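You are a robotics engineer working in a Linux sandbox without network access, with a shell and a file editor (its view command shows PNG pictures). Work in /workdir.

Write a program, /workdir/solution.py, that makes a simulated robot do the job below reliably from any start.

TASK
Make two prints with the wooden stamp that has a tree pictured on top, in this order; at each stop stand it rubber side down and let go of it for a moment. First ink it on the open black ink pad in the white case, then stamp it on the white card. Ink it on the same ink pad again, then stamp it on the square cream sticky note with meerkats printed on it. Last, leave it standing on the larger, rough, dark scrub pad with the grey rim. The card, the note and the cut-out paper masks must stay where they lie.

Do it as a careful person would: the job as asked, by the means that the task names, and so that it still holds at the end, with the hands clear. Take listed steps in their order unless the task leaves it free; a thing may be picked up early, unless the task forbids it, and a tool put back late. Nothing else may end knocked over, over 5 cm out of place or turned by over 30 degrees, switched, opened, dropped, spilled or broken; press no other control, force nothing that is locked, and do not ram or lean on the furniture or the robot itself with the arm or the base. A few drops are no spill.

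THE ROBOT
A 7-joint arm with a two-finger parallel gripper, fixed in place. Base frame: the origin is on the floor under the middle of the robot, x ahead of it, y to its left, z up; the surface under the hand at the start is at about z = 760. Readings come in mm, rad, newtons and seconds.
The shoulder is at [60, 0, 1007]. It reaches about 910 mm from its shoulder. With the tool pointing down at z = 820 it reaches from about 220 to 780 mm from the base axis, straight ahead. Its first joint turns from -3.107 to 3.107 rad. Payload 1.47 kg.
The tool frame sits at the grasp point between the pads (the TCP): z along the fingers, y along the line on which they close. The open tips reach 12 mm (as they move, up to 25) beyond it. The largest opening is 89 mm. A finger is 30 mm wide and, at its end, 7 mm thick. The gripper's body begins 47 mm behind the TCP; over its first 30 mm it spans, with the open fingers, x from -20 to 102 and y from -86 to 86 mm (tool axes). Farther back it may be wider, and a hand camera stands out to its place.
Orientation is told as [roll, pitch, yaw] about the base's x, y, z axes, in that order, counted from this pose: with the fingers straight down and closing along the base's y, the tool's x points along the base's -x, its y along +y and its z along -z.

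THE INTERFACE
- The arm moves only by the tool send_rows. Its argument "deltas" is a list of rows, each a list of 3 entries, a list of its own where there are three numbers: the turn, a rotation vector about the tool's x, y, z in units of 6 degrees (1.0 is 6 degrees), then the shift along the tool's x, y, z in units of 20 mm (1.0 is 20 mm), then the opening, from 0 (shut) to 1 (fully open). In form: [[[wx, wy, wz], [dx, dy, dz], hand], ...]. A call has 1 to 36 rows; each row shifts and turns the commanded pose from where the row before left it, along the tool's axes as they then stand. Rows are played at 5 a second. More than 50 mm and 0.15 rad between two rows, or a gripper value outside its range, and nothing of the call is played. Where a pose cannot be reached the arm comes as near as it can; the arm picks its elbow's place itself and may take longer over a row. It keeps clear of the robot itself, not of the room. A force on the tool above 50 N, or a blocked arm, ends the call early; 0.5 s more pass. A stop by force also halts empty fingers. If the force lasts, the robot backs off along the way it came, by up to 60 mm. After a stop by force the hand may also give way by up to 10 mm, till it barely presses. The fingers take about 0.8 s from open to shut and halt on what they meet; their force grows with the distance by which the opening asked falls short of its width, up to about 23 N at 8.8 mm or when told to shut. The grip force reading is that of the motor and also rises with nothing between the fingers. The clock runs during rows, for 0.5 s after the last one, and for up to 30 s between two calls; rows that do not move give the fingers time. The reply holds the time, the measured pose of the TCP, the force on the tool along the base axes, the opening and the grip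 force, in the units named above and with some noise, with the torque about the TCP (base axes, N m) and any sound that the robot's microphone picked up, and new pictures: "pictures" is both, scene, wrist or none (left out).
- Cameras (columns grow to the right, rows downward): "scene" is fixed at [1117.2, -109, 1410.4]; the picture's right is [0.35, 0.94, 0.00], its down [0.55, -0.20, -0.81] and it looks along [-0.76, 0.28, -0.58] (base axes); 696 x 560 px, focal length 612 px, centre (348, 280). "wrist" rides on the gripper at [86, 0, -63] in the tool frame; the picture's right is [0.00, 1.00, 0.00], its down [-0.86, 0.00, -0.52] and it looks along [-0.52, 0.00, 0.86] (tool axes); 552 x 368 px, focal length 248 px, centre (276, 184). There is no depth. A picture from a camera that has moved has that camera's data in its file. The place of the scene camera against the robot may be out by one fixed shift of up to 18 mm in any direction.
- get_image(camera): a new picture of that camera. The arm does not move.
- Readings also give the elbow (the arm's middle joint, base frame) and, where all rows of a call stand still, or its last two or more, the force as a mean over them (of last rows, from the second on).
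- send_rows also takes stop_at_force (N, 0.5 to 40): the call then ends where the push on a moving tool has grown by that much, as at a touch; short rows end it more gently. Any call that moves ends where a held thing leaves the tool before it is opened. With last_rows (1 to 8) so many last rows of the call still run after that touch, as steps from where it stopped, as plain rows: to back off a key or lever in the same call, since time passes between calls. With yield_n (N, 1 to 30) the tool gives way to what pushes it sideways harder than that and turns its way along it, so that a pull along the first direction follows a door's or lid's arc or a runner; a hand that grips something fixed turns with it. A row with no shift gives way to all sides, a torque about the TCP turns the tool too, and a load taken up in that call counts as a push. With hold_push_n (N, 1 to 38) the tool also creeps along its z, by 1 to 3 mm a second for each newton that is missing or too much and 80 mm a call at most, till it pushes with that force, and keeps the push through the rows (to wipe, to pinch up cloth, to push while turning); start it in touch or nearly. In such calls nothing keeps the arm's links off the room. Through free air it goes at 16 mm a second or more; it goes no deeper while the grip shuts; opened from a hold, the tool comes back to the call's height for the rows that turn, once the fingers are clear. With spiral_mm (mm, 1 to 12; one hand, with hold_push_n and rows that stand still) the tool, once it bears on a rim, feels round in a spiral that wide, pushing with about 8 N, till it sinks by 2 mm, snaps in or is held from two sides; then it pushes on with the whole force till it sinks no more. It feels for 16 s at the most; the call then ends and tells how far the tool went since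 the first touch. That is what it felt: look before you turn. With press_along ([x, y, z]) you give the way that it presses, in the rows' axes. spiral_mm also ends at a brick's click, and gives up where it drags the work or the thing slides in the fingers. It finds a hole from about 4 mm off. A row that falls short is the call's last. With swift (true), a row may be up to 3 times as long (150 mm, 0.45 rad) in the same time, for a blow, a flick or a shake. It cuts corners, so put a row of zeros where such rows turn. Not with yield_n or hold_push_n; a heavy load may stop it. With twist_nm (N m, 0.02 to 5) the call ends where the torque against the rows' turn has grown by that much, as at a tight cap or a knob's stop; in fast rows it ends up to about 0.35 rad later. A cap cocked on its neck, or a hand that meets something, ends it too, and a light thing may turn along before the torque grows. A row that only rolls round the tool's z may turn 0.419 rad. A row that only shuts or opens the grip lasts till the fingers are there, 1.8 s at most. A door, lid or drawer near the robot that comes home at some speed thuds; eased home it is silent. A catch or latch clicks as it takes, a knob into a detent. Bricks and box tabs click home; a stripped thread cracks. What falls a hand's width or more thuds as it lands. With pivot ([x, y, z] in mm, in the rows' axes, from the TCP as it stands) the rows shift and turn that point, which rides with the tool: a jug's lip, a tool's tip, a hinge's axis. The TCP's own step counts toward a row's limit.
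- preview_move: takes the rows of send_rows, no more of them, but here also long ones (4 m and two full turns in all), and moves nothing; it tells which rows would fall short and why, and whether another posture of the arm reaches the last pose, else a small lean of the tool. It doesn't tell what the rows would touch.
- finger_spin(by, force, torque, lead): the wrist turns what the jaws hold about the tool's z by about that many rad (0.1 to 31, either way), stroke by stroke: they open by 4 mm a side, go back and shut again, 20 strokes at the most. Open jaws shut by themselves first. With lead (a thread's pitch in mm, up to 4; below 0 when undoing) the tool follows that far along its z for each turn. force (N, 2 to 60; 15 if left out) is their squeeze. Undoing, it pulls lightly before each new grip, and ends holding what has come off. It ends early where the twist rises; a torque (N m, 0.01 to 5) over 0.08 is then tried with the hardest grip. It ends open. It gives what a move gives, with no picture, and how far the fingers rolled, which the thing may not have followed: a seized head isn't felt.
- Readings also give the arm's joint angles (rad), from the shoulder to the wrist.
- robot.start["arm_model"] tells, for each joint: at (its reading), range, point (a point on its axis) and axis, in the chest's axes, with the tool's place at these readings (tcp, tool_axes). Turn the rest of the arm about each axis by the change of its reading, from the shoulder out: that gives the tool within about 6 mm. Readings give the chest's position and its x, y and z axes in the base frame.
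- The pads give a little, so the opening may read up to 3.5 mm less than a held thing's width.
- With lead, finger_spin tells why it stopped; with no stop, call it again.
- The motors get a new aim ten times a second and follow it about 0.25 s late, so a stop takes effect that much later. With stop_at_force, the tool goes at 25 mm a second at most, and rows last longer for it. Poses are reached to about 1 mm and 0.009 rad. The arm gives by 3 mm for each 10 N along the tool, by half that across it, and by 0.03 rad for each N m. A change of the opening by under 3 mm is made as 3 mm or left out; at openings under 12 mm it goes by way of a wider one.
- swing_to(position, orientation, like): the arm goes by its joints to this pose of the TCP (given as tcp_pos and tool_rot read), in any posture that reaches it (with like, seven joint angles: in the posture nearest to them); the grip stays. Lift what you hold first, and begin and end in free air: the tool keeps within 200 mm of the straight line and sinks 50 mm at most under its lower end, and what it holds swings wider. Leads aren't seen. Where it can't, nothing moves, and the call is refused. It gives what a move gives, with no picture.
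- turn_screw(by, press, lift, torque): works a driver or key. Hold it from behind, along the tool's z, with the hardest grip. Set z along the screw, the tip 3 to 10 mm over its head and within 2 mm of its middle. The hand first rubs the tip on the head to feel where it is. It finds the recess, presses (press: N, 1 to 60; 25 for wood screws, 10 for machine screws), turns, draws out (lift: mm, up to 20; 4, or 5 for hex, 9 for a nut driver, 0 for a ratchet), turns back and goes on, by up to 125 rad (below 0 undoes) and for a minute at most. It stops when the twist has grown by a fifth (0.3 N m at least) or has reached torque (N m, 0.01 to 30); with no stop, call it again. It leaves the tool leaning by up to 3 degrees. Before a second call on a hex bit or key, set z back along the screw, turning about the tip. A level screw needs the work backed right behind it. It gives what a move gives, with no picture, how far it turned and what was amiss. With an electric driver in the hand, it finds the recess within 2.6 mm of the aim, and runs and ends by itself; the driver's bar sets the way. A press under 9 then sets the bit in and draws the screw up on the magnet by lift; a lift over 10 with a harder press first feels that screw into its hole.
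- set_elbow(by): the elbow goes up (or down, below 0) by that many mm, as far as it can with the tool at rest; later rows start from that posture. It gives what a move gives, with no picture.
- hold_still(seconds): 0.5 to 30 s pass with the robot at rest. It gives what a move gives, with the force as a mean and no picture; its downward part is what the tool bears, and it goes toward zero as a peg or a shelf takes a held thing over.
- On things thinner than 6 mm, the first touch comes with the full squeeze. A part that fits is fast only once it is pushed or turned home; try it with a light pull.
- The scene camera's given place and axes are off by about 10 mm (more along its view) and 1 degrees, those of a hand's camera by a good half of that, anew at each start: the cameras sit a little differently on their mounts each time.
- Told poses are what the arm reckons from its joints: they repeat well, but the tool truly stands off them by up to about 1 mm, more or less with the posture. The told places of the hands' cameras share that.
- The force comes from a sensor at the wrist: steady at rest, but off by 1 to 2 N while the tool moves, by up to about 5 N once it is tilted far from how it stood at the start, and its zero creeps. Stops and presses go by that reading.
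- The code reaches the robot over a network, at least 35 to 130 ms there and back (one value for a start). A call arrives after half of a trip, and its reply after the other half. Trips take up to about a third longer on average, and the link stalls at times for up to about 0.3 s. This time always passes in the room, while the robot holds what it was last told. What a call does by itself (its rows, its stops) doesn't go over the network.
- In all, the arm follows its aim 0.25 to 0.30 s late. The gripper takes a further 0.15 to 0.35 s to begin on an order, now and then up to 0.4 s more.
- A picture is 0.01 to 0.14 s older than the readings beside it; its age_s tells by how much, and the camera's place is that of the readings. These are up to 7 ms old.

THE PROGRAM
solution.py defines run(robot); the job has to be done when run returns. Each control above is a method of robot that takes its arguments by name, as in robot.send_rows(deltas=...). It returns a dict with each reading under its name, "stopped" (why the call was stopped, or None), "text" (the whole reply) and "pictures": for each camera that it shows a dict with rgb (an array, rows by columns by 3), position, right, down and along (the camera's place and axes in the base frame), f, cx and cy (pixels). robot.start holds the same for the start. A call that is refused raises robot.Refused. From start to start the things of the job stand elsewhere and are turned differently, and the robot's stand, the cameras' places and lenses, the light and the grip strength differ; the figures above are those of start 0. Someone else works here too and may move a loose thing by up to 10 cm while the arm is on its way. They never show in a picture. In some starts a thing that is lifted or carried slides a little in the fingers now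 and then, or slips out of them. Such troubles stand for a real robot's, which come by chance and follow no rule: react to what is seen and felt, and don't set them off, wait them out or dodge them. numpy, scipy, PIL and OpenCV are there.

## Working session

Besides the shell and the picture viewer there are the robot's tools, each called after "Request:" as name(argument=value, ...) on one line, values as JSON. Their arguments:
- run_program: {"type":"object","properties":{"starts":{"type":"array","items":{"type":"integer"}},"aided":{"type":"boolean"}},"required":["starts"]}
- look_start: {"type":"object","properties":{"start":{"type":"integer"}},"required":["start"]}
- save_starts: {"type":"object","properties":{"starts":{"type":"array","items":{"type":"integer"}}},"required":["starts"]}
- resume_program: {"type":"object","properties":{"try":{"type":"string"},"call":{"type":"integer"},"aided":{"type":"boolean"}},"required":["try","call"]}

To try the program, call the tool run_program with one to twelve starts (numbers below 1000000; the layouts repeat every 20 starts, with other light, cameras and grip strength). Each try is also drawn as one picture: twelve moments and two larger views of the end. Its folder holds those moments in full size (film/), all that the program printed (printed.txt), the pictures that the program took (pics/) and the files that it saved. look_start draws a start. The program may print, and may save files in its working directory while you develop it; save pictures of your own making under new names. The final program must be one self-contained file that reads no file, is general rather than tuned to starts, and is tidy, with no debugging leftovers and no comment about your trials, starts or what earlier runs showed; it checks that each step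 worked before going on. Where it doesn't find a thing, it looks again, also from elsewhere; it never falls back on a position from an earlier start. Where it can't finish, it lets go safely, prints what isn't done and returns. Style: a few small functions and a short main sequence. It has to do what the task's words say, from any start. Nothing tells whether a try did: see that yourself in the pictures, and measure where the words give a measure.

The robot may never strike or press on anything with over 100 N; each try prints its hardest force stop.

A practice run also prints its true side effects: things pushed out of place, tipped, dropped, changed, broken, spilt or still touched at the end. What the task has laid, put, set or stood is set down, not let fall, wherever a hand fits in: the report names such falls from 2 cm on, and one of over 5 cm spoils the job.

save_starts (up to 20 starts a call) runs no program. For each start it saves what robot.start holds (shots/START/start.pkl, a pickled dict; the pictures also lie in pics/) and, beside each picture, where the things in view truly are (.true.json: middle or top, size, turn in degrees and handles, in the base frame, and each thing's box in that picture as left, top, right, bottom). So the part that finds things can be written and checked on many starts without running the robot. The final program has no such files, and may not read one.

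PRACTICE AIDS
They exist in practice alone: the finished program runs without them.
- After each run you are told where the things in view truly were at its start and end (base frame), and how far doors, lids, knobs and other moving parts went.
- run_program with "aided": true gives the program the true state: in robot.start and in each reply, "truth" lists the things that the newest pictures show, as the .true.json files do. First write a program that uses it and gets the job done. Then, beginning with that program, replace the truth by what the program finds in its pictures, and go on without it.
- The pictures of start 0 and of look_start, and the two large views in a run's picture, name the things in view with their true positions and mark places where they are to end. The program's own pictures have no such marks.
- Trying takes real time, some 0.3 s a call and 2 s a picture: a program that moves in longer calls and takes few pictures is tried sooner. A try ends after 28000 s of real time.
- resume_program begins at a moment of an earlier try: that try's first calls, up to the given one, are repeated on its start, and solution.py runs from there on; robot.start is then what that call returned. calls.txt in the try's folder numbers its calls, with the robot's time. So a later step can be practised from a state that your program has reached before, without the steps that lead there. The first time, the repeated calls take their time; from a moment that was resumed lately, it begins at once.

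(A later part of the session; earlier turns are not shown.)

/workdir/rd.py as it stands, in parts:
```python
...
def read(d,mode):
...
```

Request:
run_program(starts=[1010,1011,1012,1013,1014,1015,1016,1017,1018,1019])

```text
start 1010: the program ran to its end; ended at 344 s after 242 calls; force stops 0; side effects: none; picture: runs/027_start1010/film.png
truly, at the start (base frame, mm): wooden tree stamp middle [377.0, -74.0, 772.0], turned -130.0 degrees; black ink pad middle [693.0, 288.0, 777.0], turned -84.0 degrees; white stamped card middle [559.0, 505.0, 763.0], its own corners [[508.0, 569.0, 763.0], [508.0, 442.0, 763.0], [610.0, 442.0, 763.0], [610.0, 569.0, 763.0]], 100% lying open; stamped sticky note middle [538.0, 357.0, 765.0], its own corners [[500.0, 395.0, 763.0], [501.0, 319.0, 763.0], [576.0, 319.0, 768.0], [575.0, 395.0, 768.0]], 100% lying open; stamp scrub pad middle [375.0, 260.0, 767.0], turned -166.0 degrees; cream card middle [515.0, -10.0, 760.0], its own corners [[475.0, 40.0, 760.0], [481.0, -64.0, 760.0], [555.0, -61.0, 760.0], [549.0, 44.0, 760.0]], 100% lying open; curled spare mask middle [510.0, 255.0, 764.0], its own corners [[495.0, 289.0, 763.0], [496.0, 221.0, 763.0], [534.0, 243.0, 767.0], [537.0, 254.0, 767.0]], 100% lying open; lid of the red ink pad middle [647.0, 0.0, 777.0], turned to -0.0 degrees (shut 0.0, open 170.0); red ink pad middle [650.0, 0.0, 767.0], turned -90.0 degrees; curled spare mask middle [581.0, 281.0, 764.0], its own corners [[574.0, 318.0, 764.0], [558.0, 253.0, 764.0], [603.0, 264.0, 766.0], [608.0, 274.0, 766.0]], 100% lying open; blue card middle [510.0, -150.0, 760.0], its own corners [[477.0, -95.0, 760.0], [469.0, -200.0, 760.0], [543.0, -205.0, 760.0], [551.0, -100.0, 760.0]],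 100% lying open; lid of the blue ink pad middle [647.0, -150.0, 777.0], turned to -0.0 degrees (shut 0.0, open 170.0); blue ink pad middle [650.0, -150.0, 767.0], turned -90.0 degrees; ink pad lid middle [693.0, 288.0, 767.0], turned -84.0 degrees
truly, at the end (base frame, mm): wooden tree stamp middle [379.0, 264.0, 787.0], turned -77.0 degrees; black ink pad middle [694.0, 289.0, 777.0], turned -84.0 degrees; white stamped card middle [559.0, 507.0, 763.0], its own corners [[507.0, 570.0, 763.0], [508.0, 443.0, 763.0], [610.0, 444.0, 763.0], [609.0, 571.0, 763.0]], 100% lying open; stamped sticky note middle [538.0, 357.0, 763.0], its own corners [[500.0, 395.0, 763.0], [501.0, 319.0, 763.0], [576.0, 320.0, 763.0], [576.0, 396.0, 763.0]], 100% lying open; stamp scrub pad middle [375.0, 260.0, 767.0], turned -166.0 degrees; curled spare mask middle [510.0, 255.0, 764.0], its own corners [[495.0, 289.0, 763.0], [497.0, 221.0, 763.0], [535.0, 243.0, 767.0], [537.0, 254.0, 767.0]], 100% lying open; curled spare mask middle [581.0, 281.0, 764.0], its own corners [[574.0, 318.0, 764.0], [559.0, 253.0, 764.0], [603.0, 264.0, 766.0], [608.0, 274.0, 766.0]], 100% lying open; flat meerkat mask middle [523.0, 470.0, 764.0], its own corners [[509.0, 504.0, 764.0], [509.0, 436.0, 763.0], [548.0, 458.0, 764.0], [551.0, 469.0, 764.0]], 100% lying open; cream card middle [515.0, -10.0, 760.0], its own corners [[475.0, 40.0, 760.0], [481.0, -64.0, 760.0], [555.0, -61.0, 760.0], [549.0, 44.0, 760.0]], 100% lying open; grid paper pad middle [617.0, 429.0, 761.0], turned -90.0 degrees; ink pad lid middle [694.0, 289.0, 767.0], turned -84.0 degrees; lid of the red ink pad middle [647.0, 0.0, 777.0], turned to -0.0 degrees (shut 0.0, open 170.0); red ink pad middle [650.0, 0.0, 767.0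], turned -90.0 degrees
truly, parts that move: lid of the red ink pad turns from 0 (shut) to 170 (open) degrees: -0 at the start, -0 to -0 on the way, -0 at the end; lid of the blue ink pad turns from 0 (shut) to 170 (open) degrees: -0 at the start, -0 to -0 on the way, -0 at the end; lid of the green ink pad turns from 0 (shut) to 170 (open) degrees: -0 at the start, -0 to -0 on the way, -0 at the end
Both prints are made, and the stamp stands on the scrub pad.

start 1011: the program ran to its end; ended at 366 s after 255 calls; force stops 0; side effects: none; picture: runs/027_start1011/film.png
truly, at the start (base frame, mm): wooden tree stamp middle [376.0, 105.0, 772.0], turned 69.0 degrees; black ink pad middle [693.0, 238.0, 777.0], turned -84.0 degrees; white stamped card middle [559.0, 455.0, 763.0], its own corners [[508.0, 519.0, 763.0], [508.0, 392.0, 763.0], [610.0, 392.0, 763.0], [610.0, 519.0, 763.0]], 100% lying open; stamped sticky note middle [538.0, 307.0, 765.0], its own corners [[500.0, 345.0, 763.0], [501.0, 269.0, 763.0], [576.0, 269.0, 768.0], [575.0, 345.0, 768.0]], 100% lying open; stamp scrub pad middle [250.0, 316.0, 767.0], turned 111.0 degrees; cream card middle [515.0, -60.0, 760.0], its own corners [[475.0, -10.0, 760.0], [481.0, -114.0, 760.0], [555.0, -111.0, 760.0], [549.0, -6.0, 760.0]], 100% lying open; lid of the red ink pad middle [647.0, -50.0, 777.0], turned to -0.0 degrees (shut 0.0, open 170.0); red ink pad middle [650.0, -50.0, 767.0], turned -90.0 degrees; curled spare mask middle [510.0, 205.0, 764.0], its own corners [[495.0, 239.0, 763.0], [496.0, 171.0, 763.0], [534.0, 193.0, 767.0], [537.0, 204.0, 767.0]], 100% lying open; blue card middle [510.0, -200.0, 760.0], its own corners [[477.0, -145.0, 760.0], [469.0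, -250.0, 760.0], [543.0, -255.0, 760.0], [551.0, -150.0, 760.0]], 100% lying open; curled spare mask middle [581.0, 231.0, 764.0], its own corners [[574.0, 268.0, 764.0], [558.0, 203.0, 764.0], [603.0, 214.0, 766.0], [608.0, 224.0, 766.0]], 100% lying open; lid of the blue ink pad middle [647.0, -200.0, 777.0], turned to -0.0 degrees (shut 0.0, open 170.0); blue ink pad middle [650.0, -200.0, 767.0], turned -90.0 degrees; ink pad lid middle [693.0, 238.0, 767.0], turned -84.0 degrees
truly, at the end (base frame, mm): wooden tree stamp middle [250.0, 316.0, 787.0], turned 111.0 degrees; black ink pad middle [694.0, 237.0, 777.0], turned -84.0 degrees; white stamped card middle [559.0, 456.0, 763.0], its own corners [[507.0, 519.0, 763.0], [509.0, 392.0, 763.0], [611.0, 393.0, 763.0], [609.0, 520.0, 763.0]], 100% lying open; stamped sticky note middle [538.0, 307.0, 763.0], its own corners [[500.0, 345.0, 763.0], [501.0, 269.0, 763.0], [576.0, 269.0, 763.0], [576.0, 345.0, 763.0]], 100% lying open; stamp scrub pad middle [250.0, 316.0, 767.0], turned 111.0 degrees; curled spare mask middle [510.0, 205.0, 764.0], its own corners [[495.0, 239.0, 763.0], [496.0, 171.0, 763.0], [534.0, 193.0, 767.0], [537.0, 204.0, 767.0]], 100% lying open; flat meerkat mask middle [524.0, 419.0, 764.0], its own corners [[509.0, 453.0, 764.0], [510.0, 385.0, 763.0], [549.0, 407.0, 764.0], [551.0, 418.0, 764.0]], 100% lying open; curled spare mask middle [581.0, 231.0, 764.0], its own corners [[574.0, 268.0, 764.0], [559.0, 203.0, 764.0], [603.0, 214.0, 766.0], [608.0, 224.0, 766.0]], 100% lying open; grid paper pad middle [617.0, 379.0, 761.0], turned -90.0 degrees
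truly, parts that move: lid of the red ink pad turns from 0 (shut) to 170 (open) degrees: -0 at the start, -0 to -0 on the way, -0 at the end; lid of the blue ink pad turns from 0 (shut) to 170 (open) degrees: -0 at the start, -0 to -0 on the way, -0 at the end
Both prints are made, and the stamp stands on the scrub pad.

start 1012: the program ran to its end; ended at 299 s after 216 calls; force stops 0; side effects: none; picture: runs/027_start1012/film.png
truly, at the start (base frame, mm): wooden tree stamp middle [421.0, 94.0, 772.0], turned -92.0 degrees; black ink pad middle [743.0, 238.0, 777.0], turned -84.0 degrees; white stamped card middle [609.0, 455.0, 763.0], its own corners [[558.0, 519.0, 763.0], [558.0, 392.0, 763.0], [660.0, 392.0, 763.0], [660.0, 519.0, 763.0]], 100% lying open; stamped sticky note middle [588.0, 307.0, 765.0], its own corners [[550.0, 345.0, 763.0], [551.0, 269.0, 763.0], [626.0, 269.0, 768.0], [625.0, 345.0, 768.0]], 100% lying open; stamp scrub pad middle [433.0, 426.0, 767.0], turned -156.0 degrees
truly, at the end (base frame, mm): wooden tree stamp middle [436.0, 426.0, 787.0], turned -66.0 degrees; black ink pad middle [743.0, 238.0, 777.0], turned -84.0 degrees; white stamped card middle [608.0, 456.0, 763.0], its own corners [[556.0, 518.0, 763.0], [559.0, 391.0, 763.0], [660.0, 393.0, 763.0], [657.0, 520.0, 763.0]], 100% lying open; stamped sticky note middle [588.0, 307.0, 763.0], its own corners [[550.0, 345.0, 763.0], [551.0, 269.0, 763.0], [626.0, 269.0, 763.0], [626.0, 345.0, 763.0]], 100% lying open; stamp scrub pad middle [433.0, 426.0, 767.0], turned -156.0 degrees; flat meerkat mask middle [574.0, 418.0, 764.0], its own corners [[558.0, 452.0, 764.0], [560.0, 384.0, 763.0], [599.0, 407.0, 764.0], [601.0, 418.0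, 764.0]], 100% lying open; curled spare mask middle [560.0, 205.0, 764.0], its own corners [[545.0, 239.0, 763.0], [547.0, 171.0, 763.0], [585.0, 193.0, 767.0], [587.0, 204.0, 767.0]], 100% lying open; grid paper pad middle [667.0, 379.0, 761.0], turned -90.0 degrees; curled spare mask middle [631.0, 231.0, 764.0], its own corners [[624.0, 268.0, 764.0], [609.0, 203.0, 764.0], [653.0, 214.0, 766.0], [658.0, 224.0, 766.0]], 100% lying open; meerkat stamp middle [742.0, 494.0, 783.0], turned -87.0 degrees; large acrylic block middle [749.0, 489.0, 771.0], turned -86.0 degrees; ink pad lid middle [744.0, 238.0, 767.0], turned -84.0 degrees
truly, parts that move: lid of the red ink pad turns from 0 (shut) to 170 (open) degrees: -0 at the start, -0 to -0 on the way, -0 at the end; lid of the blue ink pad turns from 0 (shut) to 170 (open) degrees: -0 at the start, -0 to -0 on the way, -0 at the end
Both prints are made, and the stamp stands on the scrub pad.

start 1013: the program ran to its end; ended at 300 s after 214 calls; force stops 0; side effects: none; picture: runs/027_start1013/film.png
truly, at the start (base frame, mm): wooden tree stamp middle [352.0, 126.0, 772.0], turned 160.0 degrees; black ink pad middle [743.0, 238.0, 777.0], turned -84.0 degrees; white stamped card middle [609.0, 455.0, 763.0], its own corners [[558.0, 519.0, 763.0], [558.0, 392.0, 763.0], [660.0, 392.0, 763.0], [660.0, 519.0, 763.0]], 100% lying open; stamped sticky note middle [588.0, 307.0, 765.0], its own corners [[550.0, 345.0, 763.0], [551.0, 269.0, 763.0], [626.0, 269.0, 768.0], [625.0, 345.0, 768.0]], 100% lying open; stamp scrub pad middle [321.0, 258.0, 767.0], turned -35.0 degrees; curled spare mask middle [560.0, 205.0, 764.0], its own corners [[545.0, 239.0, 763.0], [546.0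, 171.0, 763.0], [584.0, 193.0, 767.0], [587.0, 204.0, 767.0]], 100% lying open; curled spare mask middle [631.0, 231.0, 764.0], its own corners [[624.0, 268.0, 764.0], [608.0, 203.0, 764.0], [653.0, 214.0, 766.0], [658.0, 224.0, 766.0]], 100% lying open; flat meerkat mask middle [574.0, 419.0, 764.0], its own corners [[560.0, 453.0, 764.0], [560.0, 385.0, 763.0], [599.0, 407.0, 764.0], [601.0, 418.0, 764.0]], 100% lying open; grid paper pad middle [667.0, 379.0, 761.0], turned -90.0 degrees; ink pad lid middle [743.0, 238.0, 767.0], turned -84.0 degrees; cream card middle [565.0, -60.0, 760.0], its own corners [[525.0, -10.0, 760.0], [531.0, -114.0, 760.0], [605.0, -111.0, 760.0], [599.0, -6.0, 760.0]], 100% lying open; meerkat stamp middle [742.0, 494.0, 783.0], turned -87.0 degrees; large acrylic block middle [748.0, 489.0, 771.0], turned -86.0 degrees; lid of the red ink pad middle [697.0, -50.0, 777.0], turned to -0.0 degrees (shut 0.0, open 170.0); red ink pad middle [700.0, -50.0, 767.0], turned -90.0 degrees
truly, at the end (base frame, mm): wooden tree stamp middle [324.0, 260.0, 787.0], turned -125.0 degrees; black ink pad middle [744.0, 239.0, 777.0], turned -84.0 degrees; white stamped card middle [609.0, 456.0, 763.0], its own corners [[558.0, 519.0, 763.0], [559.0, 392.0, 763.0], [661.0, 393.0, 763.0], [659.0, 520.0, 763.0]], 100% lying open; stamped sticky note middle [588.0, 307.0, 763.0], its own corners [[550.0, 345.0, 763.0], [551.0, 269.0, 763.0], [626.0, 269.0, 763.0], [626.0, 345.0, 763.0]], 100% lying open; stamp scrub pad middle [321.0, 258.0, 767.0], turned -35.0 degrees; curled spare mask middle [560.0, 205.0, 764.0], its own corners [[545.0, 239.0, 763.0], [547.0, 171.0, 763.0], [584.0, 193.0, 767.0], [587.0, 204.0, 767.0]], 100% lying open;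 flat meerkat mask middle [574.0, 419.0, 764.0], its own corners [[559.0, 453.0, 764.0], [560.0, 385.0, 763.0], [599.0, 407.0, 764.0], [601.0, 418.0, 764.0]], 100% lying open; curled spare mask middle [631.0, 231.0, 764.0], its own corners [[624.0, 268.0, 764.0], [609.0, 203.0, 764.0], [653.0, 214.0, 766.0], [658.0, 224.0, 766.0]], 100% lying open; grid paper pad middle [667.0, 379.0, 761.0], turned -90.0 degrees; cream card middle [565.0, -60.0, 760.0], its own corners [[525.0, -10.0, 760.0], [531.0, -114.0, 760.0], [605.0, -111.0, 760.0], [599.0, -6.0, 760.0]], 100% lying open
truly, parts that move: lid of the red ink pad turns from 0 (shut) to 170 (open) degrees: -0 at the start, -0 to -0 on the way, -0 at the end
Both prints are made, and the stamp stands on the scrub pad.

start 1014: the program ran to its end; ended at 308 s after 228 calls; force stops 0; side effects: none; picture: runs/027_start1014/film.png
truly, at the start (base frame, mm): wooden tree stamp middle [559.0, 111.0, 772.0], turned 3.0 degrees; black ink pad middle [693.0, 288.0, 777.0], turned -84.0 degrees; white stamped card middle [559.0, 505.0, 763.0], its own corners [[508.0, 569.0, 763.0], [508.0, 442.0, 763.0], [610.0, 442.0, 763.0], [610.0, 569.0, 763.0]], 100% lying open; stamped sticky note middle [538.0, 357.0, 765.0], its own corners [[500.0, 395.0, 763.0], [501.0, 319.0, 763.0], [576.0, 319.0, 768.0], [575.0, 395.0, 768.0]], 100% lying open; stamp scrub pad middle [342.0, 526.0, 767.0], turned -14.0 degrees; curled spare mask middle [510.0, 255.0, 764.0], its own corners [[495.0, 289.0, 763.0], [496.0, 221.0, 763.0], [534.0, 243.0, 767.0], [537.0, 254.0, 767.0]], 100% lying open
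truly, at the end (base frame, mm): wooden tree stamp middle [343.0, 528.0, 787.0], turned 77.0 degrees; black ink pad middle [694.0, 288.0, 777.0], turned -84.0 degrees; white stamped card middle [560.0, 505.0, 763.0], its own corners [[510.0, 568.0, 763.0], [510.0, 441.0, 763.0], [611.0, 442.0, 763.0], [611.0, 569.0, 763.0]], 100% lying open; stamped sticky note middle [538.0, 357.0, 763.0], its own corners [[500.0, 395.0, 763.0], [501.0, 319.0, 763.0], [576.0, 320.0, 763.0], [576.0, 396.0, 763.0]], 100% lying open; stamp scrub pad middle [342.0, 526.0, 767.0], turned -14.0 degrees; flat meerkat mask middle [525.0, 468.0, 764.0], its own corners [[511.0, 502.0, 764.0], [511.0, 435.0, 763.0], [550.0, 456.0, 764.0], [552.0, 467.0, 764.0]], 100% lying open; grid paper pad middle [617.0, 429.0, 761.0], turned -90.0 degrees; curled spare mask middle [510.0, 255.0, 764.0], its own corners [[495.0, 289.0, 763.0], [497.0, 221.0, 763.0], [535.0, 243.0, 767.0], [537.0, 254.0, 767.0]], 100% lying open; curled spare mask middle [581.0, 281.0, 764.0], its own corners [[574.0, 318.0, 764.0], [559.0, 253.0, 764.0], [603.0, 264.0, 766.0], [608.0, 274.0, 766.0]], 100% lying open; meerkat stamp middle [692.0, 544.0, 783.0], turned -87.0 degrees; large acrylic block middle [699.0, 539.0, 771.0], turned -86.0 degrees; ink pad lid middle [694.0, 289.0, 767.0], turned -84.0 degrees
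truly, parts that move: lid of the red ink pad turns from 0 (shut) to 170 (open) degrees: -0 at the start, -0 to -0 on the way, -0 at the end; lid of the blue ink pad turns from 0 (shut) to 170 (open) degrees: -0 at the start, -0 to -0 on the way, -0 at the end
On the way to the ink pad: the stamp is no longer under the hand.
Both prints are made, and the stamp stands on the scrub pad.

start 1015: the program ran to its end; ended at 300 s after 224 calls; force stops 0; side effects: none; picture: runs/027_start1015/film.png
truly, at the start (base frame, mm): wooden tree stamp middle [465.0, -3.0, 772.0], turned -129.0 degrees; black ink pad middle [604.0, 517.0, 777.0], turned -39.0 degrees; white stamped card middle [356.0, 576.0, 763.0], its own corners [[275.0, 585.0, 763.0], [365.0, 495.0, 763.0], [437.0, 567.0, 763.0], [347.0, 657.0, 763.0]], 100% lying open; stamped sticky note middle [446.0, 456.0, 765.0], its own corners [[392.0, 456.0, 763.0], [446.0, 403.0, 763.0], [499.0, 456.0, 768.0], [445.0, 510.0, 768.0]], 100% lying open; stamp scrub pad middle [160.0, 426.0, 767.0], turned 166.0 degrees; flat meerkat mask middle [357.0, 525.0, 764.0], its own corners [[322.0, 539.0, 764.0], [370.0, 492.0, 763.0], [383.0, 534.0, 764.0], [377.0, 544.0, 764.0]], 100% lying open; curled spare mask middle [498.0, 364.0, 764.0], its own corners [[464.0, 378.0, 763.0], [513.0, 331.0, 763.0], [524.0, 373.0, 767.0], [518.0, 383.0, 767.0]], 100% lying open; grid paper pad middle [450.0, 563.0, 761.0], turned -45.0 degrees
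truly, at the end (base frame, mm): wooden tree stamp middle [163.0, 430.0, 787.0], turned -14.0 degrees; black ink pad middle [605.0, 518.0, 777.0], turned -39.0 degrees; white stamped card middle [355.0, 577.0, 763.0], its own corners [[274.0, 585.0, 763.0], [365.0, 496.0, 763.0], [436.0, 569.0, 763.0], [345.0, 658.0, 763.0]], 100% lying open; stamped sticky note middle [446.0, 457.0, 763.0], its own corners [[392.0, 456.0, 763.0], [446.0, 403.0, 763.0], [500.0, 457.0, 763.0], [445.0, 510.0, 763.0]], 100% lying open; stamp scrub pad middle [160.0, 426.0, 767.0], turned 166.0 degrees; flat meerkat mask middle [356.0, 526.0, 764.0], its own corners [[322.0, 540.0, 764.0], [371.0, 492.0, 763.0], [382.0, 535.0, 764.0], [376.0, 545.0, 764.0]], 100% lying open; grid paper pad middle [450.0, 563.0, 761.0], turned -45.0 degrees; curled spare mask middle [498.0, 364.0, 764.0], its own corners [[464.0, 378.0, 763.0], [513.0, 331.0, 763.0], [524.0, 373.0, 767.0], [518.0, 383.0, 767.0]], 100% lying open; curled spare mask middle [530.0, 433.0, 764.0], its own corners [[499.0, 454.0, 764.0], [534.0, 397.0, 764.0], [558.0, 436.0, 766.0], [554.0, 447.0, 766.0]], 100% lying open; meerkat stamp middle [422.0, 697.0, 783.0], turned -42.0 degrees; large acrylic block middle [430.0, 699.0, 771.0], turned -41.0 degrees
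truly, parts that move: lid of the red ink pad turns from 0 (shut) to 170 (open) degrees: -0 at the start, -0 to -0 on the way, -0 at the end
Both prints are made, and the stamp stands on the scrub pad.

start 1016: the program ran to its end; ended at 288 s after 216 calls; force stops 0; side effects: none; picture: runs/027_start1016/film.png
truly, at the start (base frame, mm): wooden tree stamp middle [496.0, 99.0, 772.0], turned -84.0 degrees; black ink pad middle [693.0, 238.0, 777.0], turned -84.0 degrees; white stamped card middle [559.0, 455.0, 763.0], its own corners [[508.0, 519.0, 763.0], [508.0, 392.0, 763.0], [610.0, 392.0, 763.0], [610.0, 519.0, 763.0]], 100% lying open; stamped sticky note middle [538.0, 307.0, 765.0], its own corners [[500.0, 345.0, 763.0], [501.0, 269.0, 763.0], [576.0, 269.0, 768.0], [575.0, 345.0, 768.0]], 100% lying open; stamp scrub pad middle [272.0, 376.0, 767.0], turned -81.0 degrees; curled spare mask middle [510.0, 205.0, 764.0], its own corners [[495.0, 239.0, 763.0], [496.0, 171.0, 763.0], [534.0, 193.0, 767.0], [537.0, 204.0, 767.0]], 100% lying open; curled spare mask middle [581.0, 231.0, 764.0], its own corners [[574.0, 268.0, 764.0], [558.0, 203.0, 764.0], [603.0, 214.0, 766.0], [608.0, 224.0, 766.0]], 100% lying open; flat meerkat mask middle [524.0, 419.0, 764.0], its own corners [[510.0, 453.0, 764.0], [510.0, 385.0, 763.0], [549.0, 407.0, 764.0], [551.0, 418.0, 764.0]], 100% lying open; grid paper pad middle [617.0, 379.0, 761.0], turned -90.0 degrees; ink pad lid middle [693.0, 238.0, 767.0], turned -84.0 degrees; meerkat stamp middle [692.0, 494.0, 783.0], turned -87.0 degrees; large acrylic block middle [698.0, 489.0, 771.0], turned -86.0 degrees
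truly, at the end (base frame, mm): wooden tree stamp middle [274.0, 379.0, 787.0], turned 8.0 degrees; black ink pad middle [694.0, 239.0, 777.0], turned -84.0 degrees; white stamped card middle [559.0, 456.0, 763.0], its own corners [[508.0, 519.0, 763.0], [509.0, 392.0, 763.0], [611.0, 393.0, 763.0], [610.0, 520.0, 763.0]], 100% lying open; stamped sticky note middle [538.0, 307.0, 763.0], its own corners [[500.0, 345.0, 763.0], [501.0, 269.0, 763.0], [576.0, 269.0, 763.0], [576.0, 345.0, 763.0]], 100% lying open; stamp scrub pad middle [272.0, 376.0, 767.0], turned -81.0 degrees; flat meerkat mask middle [524.0, 419.0, 764.0], its own corners [[510.0, 453.0, 764.0], [510.0, 385.0, 763.0], [549.0, 407.0, 764.0], [551.0, 418.0, 764.0]], 100% lying open; curled spare mask middle [510.0, 205.0, 764.0], its own corners [[495.0, 239.0, 763.0], [496.0, 171.0, 763.0], [534.0, 193.0, 767.0], [537.0, 204.0, 767.0]], 100% lying open; curled spare mask middle [581.0, 231.0, 764.0], its own corners [[574.0, 268.0, 764.0], [559.0, 203.0, 764.0], [603.0, 214.0, 766.0], [608.0, 224.0, 766.0]], 100% lying open; grid paper pad middle [617.0, 379.0, 761.0], turned -90.0 degrees
truly, parts that move: lid of the red ink pad turns from 0 (shut) to 170 (open) degrees: -0 at the start, -0 to -0 on the way, -0 at the end
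Both prints are made, and the stamp stands on the scrub pad.

start 1017: the program ran to its end; ended at 300 s after 215 calls; force stops 0; side effects: none; picture: runs/027_start1017/film.png
truly, at the start (base frame, mm): wooden tree stamp middle [95.0, -308.0, 772.0], turned -168.0 degrees; black ink pad middle [288.0, -693.0, 777.0], turned -174.0 degrees; white stamped card middle [505.0, -559.0, 763.0], its own corners [[569.0, -508.0, 763.0], [442.0, -508.0, 763.0], [442.0, -610.0, 763.0], [569.0, -610.0, 763.0]], 100% lying open; stamped sticky note middle [357.0, -538.0, 765.0], its own corners [[395.0, -500.0, 763.0], [319.0, -501.0, 763.0], [319.0, -576.0, 768.0], [395.0, -575.0, 768.0]], 100% lying open; stamp scrub pad middle [416.0, -246.0, 767.0], turned 2.0 degrees; curled spare mask middle [255.0, -510.0, 764.0], its own corners [[288.0, -495.0, 763.0], [221.0, -496.0, 763.0], [243.0, -534.0, 767.0], [254.0, -537.0, 767.0]], 100% lying open; curled spare mask middle [281.0, -581.0, 764.0], its own corners [[318.0, -574.0, 764.0], [253.0, -559.0, 764.0], [264.0, -603.0, 766.0], [274.0, -608.0, 766.0]], 100% lying open; cream card middle [-10.0, -515.0, 760.0], its own corners [[40.0, -475.0, 760.0], [-65.0, -481.0, 760.0], [-61.0, -555.0, 760.0], [44.0, -549.0, 760.0]], 100% lying open; lid of the red ink pad middle [0.0, -647.0, 777.0], turned to -0.0 degrees (shut 0.0, open 170.0); ink pad lid middle [288.0, -693.0, 767.0], turned -174.0 degrees; red ink pad middle [0.0, -650.0, 767.0], turned 180.0 degrees; flat meerkat mask middle [469.0, -524.0, 764.0], its own corners [[503.0, -510.0, 764.0], [435.0, -510.0, 763.0], [457.0, -549.0, 764.0], [468.0, -551.0, 764.0]], 100% lying open; grid paper pad middle [429.0, -617.0, 761.0], turned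 180.0 degrees; blue card middle [-150.0, -510.0, 760.0], its own corners [[-95.0, -477.0, 760.0], [-200.0, -469.0, 760.0], [-205.0, -543.0, 760.0], [-100.0, -551.0, 760.0]], 100% lying open; lid of the blue ink pad middle [-150.0, -647.0, 777.0], turned to -0.0 degrees (shut 0.0, open 170.0)
truly, at the end (base frame, mm): wooden tree stamp middle [419.0, -248.0, 787.0], turned -88.0 degrees; black ink pad middle [288.0, -694.0, 777.0], turned -174.0 degrees; white stamped card middle [507.0, -559.0, 763.0], its own corners [[570.0, -508.0, 763.0], [443.0, -509.0, 763.0], [444.0, -611.0, 763.0], [571.0, -610.0, 763.0]], 100% lying open; stamped sticky note middle [357.0, -538.0, 763.0], its own corners [[395.0, -500.0, 763.0], [319.0, -501.0, 763.0], [319.0, -577.0, 763.0], [395.0, -576.0, 763.0]], 100% lying open; stamp scrub pad middle [416.0, -246.0, 767.0], turned 2.0 degrees; flat meerkat mask middle [470.0, -524.0, 764.0], its own corners [[504.0, -510.0, 764.0], [436.0, -510.0, 763.0], [458.0, -549.0, 764.0], [469.0, -551.0, 764.0]], 100% lying open; curled spare mask middle [255.0, -510.0, 764.0], its own corners [[289.0, -495.0, 763.0], [221.0, -497.0, 763.0], [243.0, -535.0, 767.0], [254.0, -537.0, 767.0]], 100% lying open; curled spare mask middle [281.0, -581.0, 764.0], its own corners [[318.0, -574.0, 764.0], [253.0, -559.0, 764.0], [264.0, -603.0, 766.0], [274.0, -608.0, 766.0]], 100% lying open; grid paper pad middle [429.0, -617.0, 761.0], turned 180.0 degrees
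truly, parts that move: lid of the red ink pad turns from 0 (shut) to 170 (open) degrees: -0 at the start, -0 to -0 on the way, -0 at the end; lid of the blue ink pad turns from 0 (shut) to 170 (open) degrees: -0 at the start, -0 to -0 on the way, -0 at the end
Both prints are made, and the stamp stands on the scrub pad.

start 1018: the program ran to its end; ended at 304 s after 217 calls; force stops 0; side effects: none; picture: runs/027_start1018/film.png
truly, at the start (base frame, mm): wooden tree stamp middle [375.0, -188.0, 772.0], turned -133.0 degrees; black ink pad middle [693.0, 188.0, 777.0], turned -84.0 degrees; white stamped card middle [559.0, 405.0, 763.0], its own corners [[508.0, 469.0, 763.0], [508.0, 342.0, 763.0], [610.0, 342.0, 763.0], [610.0, 469.0, 763.0]], 100% lying open; stamped sticky note middle [538.0, 257.0, 765.0], its own corners [[500.0, 295.0, 763.0], [501.0, 219.0, 763.0], [576.0, 219.0, 768.0], [575.0, 295.0, 768.0]], 100% lying open; stamp scrub pad middle [302.0, 144.0, 767.0], turned -78.0 degrees; curled spare mask middle [510.0, 155.0, 764.0], its own corners [[495.0, 189.0, 763.0], [496.0, 121.0, 763.0], [534.0, 143.0, 767.0], [537.0, 154.0, 767.0]], 100% lying open; curled spare mask middle [581.0, 181.0, 764.0], its own corners [[574.0, 218.0, 764.0], [558.0, 153.0, 764.0], [603.0, 164.0, 766.0], [608.0, 174.0, 766.0]], 100% lying open; flat meerkat mask middle [524.0, 369.0, 764.0], its own corners [[510.0, 403.0, 764.0], [510.0, 335.0, 763.0], [549.0, 357.0, 764.0], [551.0, 368.0, 764.0]], 100% lying open; grid paper pad middle [617.0, 329.0, 761.0], turned -90.0 degrees; ink pad lid middle [693.0, 188.0, 767.0], turned -84.0 degrees
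truly, at the end (base frame, mm): wooden tree stamp middle [304.0, 145.0, 787.0], turned -78.0 degrees; black ink pad middle [694.0, 187.0, 777.0], turned -84.0 degrees; white stamped card middle [559.0, 405.0, 763.0], its own corners [[508.0, 468.0, 763.0], [508.0, 341.0, 763.0], [610.0, 342.0, 763.0], [610.0, 469.0, 763.0]], 100% lying open; stamped sticky note middle [538.0, 257.0, 763.0], its own corners [[500.0, 295.0, 763.0], [501.0, 219.0, 763.0], [576.0, 219.0, 763.0], [576.0, 295.0, 763.0]], 100% lying open; stamp scrub pad middle [302.0, 144.0, 767.0], turned -78.0 degrees; curled spare mask middle [510.0, 155.0, 764.0], its own corners [[495.0, 189.0, 763.0], [497.0, 121.0, 763.0], [534.0, 143.0, 767.0], [537.0, 154.0, 767.0]], 100% lying open; curled spare mask middle [581.0, 181.0, 764.0], its own corners [[574.0, 218.0, 764.0], [559.0, 153.0, 764.0], [603.0, 164.0, 766.0], [608.0, 174.0, 766.0]], 100% lying open; flat meerkat mask middle [524.0, 368.0, 764.0], its own corners [[510.0, 402.0, 764.0], [510.0, 335.0, 763.0], [549.0, 356.0, 764.0], [551.0, 367.0, 764.0]], 100% lying open; cream card middle [515.0, -110.0, 760.0], its own corners [[475.0, -60.0, 760.0], [481.0, -164.0, 760.0], [555.0, -161.0, 760.0], [549.0, -56.0, 760.0]], 100% lying open; grid paper pad middle [617.0, 329.0, 761.0], turned -90.0 degrees; ink pad lid middle [694.0, 188.0, 767.0], turned -84.0 degrees; lid of the red ink pad middle [647.0, -100.0, 777.0], turned to -0.0 degrees (shut 0.0, open 170.0)
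truly, parts that move: lid of the red ink pad turns from 0 (shut) to 170 (open) degrees: -0 at the start, -0 to -0 on the way, -0 at the end; lid of the blue ink pad turns from 0 (shut) to 170 (open) degrees: -0 at the start, -0 to -0 on the way, -0 at the end; lid of the green ink pad turns from 0 (shut) to 170 (open) degrees: -0 at the start, -0 to -0 on the way, -0 at the end
Both prints are made, and the stamp stands on the scrub pad.

start 1019: the program ran to its end; ended at 284 s after 215 calls; force stops 0; side effects: none; picture: runs/027_start1019/film.png
truly, at the start (base frame, mm): wooden tree stamp middle [596.0, 87.0, 772.0], turned -149.0 degrees; black ink pad middle [743.0, 188.0, 777.0], turned -84.0 degrees; white stamped card middle [609.0, 405.0, 763.0], its own corners [[558.0, 469.0, 763.0], [558.0, 342.0, 763.0], [660.0, 342.0, 763.0], [660.0, 469.0, 763.0]], 100% lying open; stamped sticky note middle [588.0, 257.0, 765.0], its own corners [[550.0, 295.0, 763.0], [551.0, 219.0, 763.0], [626.0, 219.0, 768.0], [625.0, 295.0, 768.0]], 100% lying open; stamp scrub pad middle [368.0, 53.0, 767.0], turned -30.0 degrees; blue card middle [560.0, -250.0, 760.0], its own corners [[527.0, -195.0, 760.0], [519.0, -300.0, 760.0], [593.0, -305.0, 760.0], [601.0, -200.0, 760.0]], 100% lying open; cream card middle [565.0, -110.0, 760.0], its own corners [[525.0, -60.0, 760.0], [531.0, -164.0, 760.0], [605.0, -161.0, 760.0], [599.0, -56.0, 760.0]], 100% lying open; lid of the blue ink pad middle [697.0, -250.0, 777.0], turned to -0.0 degrees (shut 0.0, open 170.0); lid of the red ink pad middle [697.0, -100.0, 777.0], turned to -0.0 degrees (shut 0.0, open 170.0); blue ink pad middle [700.0, -250.0, 767.0], turned -90.0 degrees; red ink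 pad middle [700.0, -100.0, 767.0], turned -90.0 degrees; pink card middle [565.0, -395.0, 760.0], its own corners [[526.0, -344.0, 760.0], [530.0, -449.0, 760.0], [604.0, -446.0, 760.0], [600.0, -341.0, 760.0]], 100% lying open; lid of the green ink pad middle [697.0, -400.0, 777.0], turned to -0.0 degrees (shut 0.0, open 170.0); green ink pad middle [700.0, -400.0, 767.0], turned -90.0 degrees; curled spare mask middle [560.0, 155.0, 764.0], its own corners [[545.0, 189.0, 763.0], [546.0, 121.0, 763.0], [584.0, 143.0, 767.0], [587.0, 154.0, 767.0]], 100% lying open; wooden heart stamp middle [875.0, -226.0, 772.0], turned -82.0 degrees
truly, at the end (base frame, mm): wooden tree stamp middle [371.0, 51.0, 787.0], turned 60.0 degrees; black ink pad middle [744.0, 188.0, 777.0], turned -84.0 degrees; white stamped card middle [610.0, 405.0, 763.0], its own corners [[561.0, 470.0, 763.0], [558.0, 343.0, 763.0], [659.0, 340.0, 763.0], [662.0, 467.0, 763.0]], 100% lying open; stamped sticky note middle [588.0, 257.0, 763.0], its own corners [[550.0, 295.0, 763.0], [551.0, 219.0, 763.0], [626.0, 219.0, 763.0], [626.0, 295.0, 763.0]], 100% lying open; stamp scrub pad middle [368.0, 53.0, 767.0], turned -30.0 degrees; curled spare mask middle [560.0, 155.0, 764.0], its own corners [[545.0, 189.0, 763.0], [546.0, 121.0, 763.0], [584.0, 143.0, 767.0], [587.0, 154.0, 767.0]], 100% lying open; cream card middle [565.0, -110.0, 760.0], its own corners [[525.0, -60.0, 760.0], [531.0, -164.0, 760.0], [605.0, -161.0, 760.0], [599.0, -56.0, 760.0]], 100% lying open; curled spare mask middle [631.0, 181.0, 764.0], its own corners [[624.0, 218.0, 764.0], [609.0, 153.0, 764.0], [653.0, 164.0, 766.0], [658.0, 174.0, 766.0]], 100% lying open; blue card middle [560.0, -250.0, 760.0], its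 own corners [[527.0, -195.0, 760.0], [519.0, -300.0, 760.0], [593.0, -305.0, 760.0], [601.0, -200.0, 760.0]], 100% lying open; lid of the red ink pad middle [697.0, -100.0, 777.0], turned to -0.0 degrees (shut 0.0, open 170.0); red ink pad middle [700.0, -100.0, 767.0], turned -90.0 degrees; flat meerkat mask middle [574.0, 369.0, 764.0], its own corners [[560.0, 403.0, 764.0], [559.0, 336.0, 763.0], [598.0, 356.0, 764.0], [601.0, 367.0, 764.0]], 100% lying open
truly, parts that move: lid of the blue ink pad turns from 0 (shut) to 170 (open) degrees: -0 at the start, -0 to -0 on the way, -0 at the end; lid of the red ink pad turns from 0 (shut) to 170 (open) degrees: -0 at the start, -0 to -0 on the way, -0 at the end; lid of the green ink pad turns from 0 (shut) to 170 (open) degrees: -0 at the start, -0 to -0 on the way, -0 at the end
On the way to the white card: the arm stopped in row 12: the held thing left the tool; the commanded pose is now the measured one.
Both prints are made, and the stamp stands on the scrub pad.
```

```bash
cd /workdir && ls runs/027_start1019/film | tail -4; cat mont.py; cat cardpics.py | head -30
```

```text
08_170s.png
09_200s.png
10_253s.png
11_284s.png
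import sys, cv2, numpy as np
out,cols,scale=sys.argv[1],int(sys.argv[2]),float(sys.argv[3])
ims=[cv2.resize(cv2.imread(f),None,fx=scale,fy=scale,interpolation=cv2.INTER_AREA if scale<1 else cv2.INTER_CUBIC) for f in sys.argv[4:]]
H=max(i.shape[0] for i in ims); W=max(i.shape[1] for i in ims)
ims=[cv2.copyMakeBorder(i,0,H-i.shape[0],0,W-i.shape[1],0) for i in ims]
while len(ims)%cols: ims.append(np.zeros_like(ims[0]))
cv2.imwrite(out,np.vstack([np.hstack(ims[i:i+cols]) for i in range(0,len(ims),cols)]))
import sys,ds,numpy as np,cv2,glob
def cardshots(d,maxd=60):
    out=[]
    for s in ds.shots(d):
        t=s['truth'].get('white stamped card')
        if t and s['reply']['gripper_width']>80 and np.linalg.norm(np.array(s['reply']['tcp_pos'][:2])-t['centre'][:2])<maxd and s['reply']['tcp_pos'][2]<960: out.append(s)
    return out
if __name__=='__main__':
    print(' '.join(cardshots(d)[0]['file'] for d in sys.argv[1:]))
```

```bash
cd /workdir && python mont.py v/end27.png 4 0.55 $(for d in runs/027_start10*; do ls $d/film/*.png | tail -1; done)
```

```text
(no output)
```

View /workdir/v/end27.png

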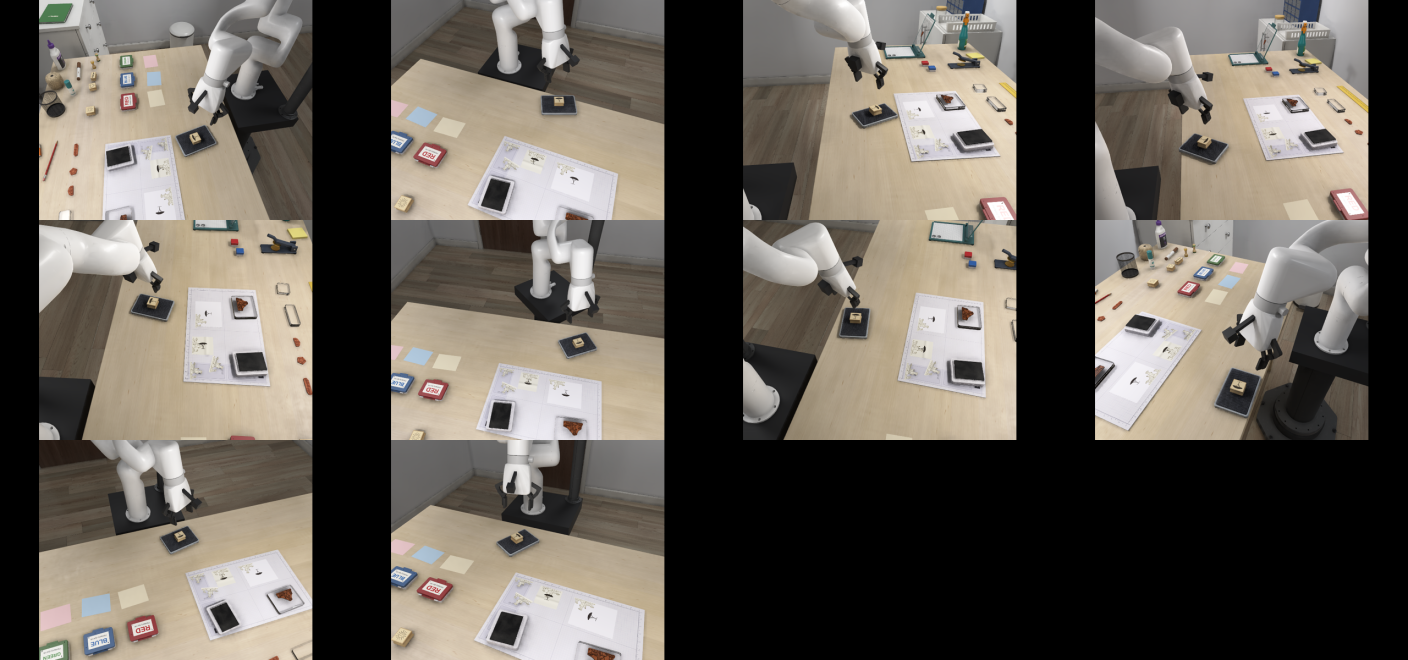

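```bash
cd /workdir && cat part_see.py part_act.py > solution.py && python - <<'E'
import ast,re
src=open('solution.py').read(); t=ast.parse(src)
names=[n.name for n in ast.walk(t) if isinstance(n,(ast.FunctionDef,ast.ClassDef))]+[x.id for n in t.body if isinstance(n,ast.Assign) for tg in n.targets for x in ast.walk(tg) if isinstance(x,ast.Name)]
print('unused:',[n for n in names if len(re.findall(r'\b%s\b'%n,src))<2])
print('lines',src.count('\n'),'max',max(map(len,src.splitlines())))
print([l for l in src.splitlines() if re.search(r'open\(|pickle|truth|imwrite|sleep',l)])
E
python -c "import solution"
```

```text
unused: ['run', 'SIDES']
lines 868 max 119
[]
```

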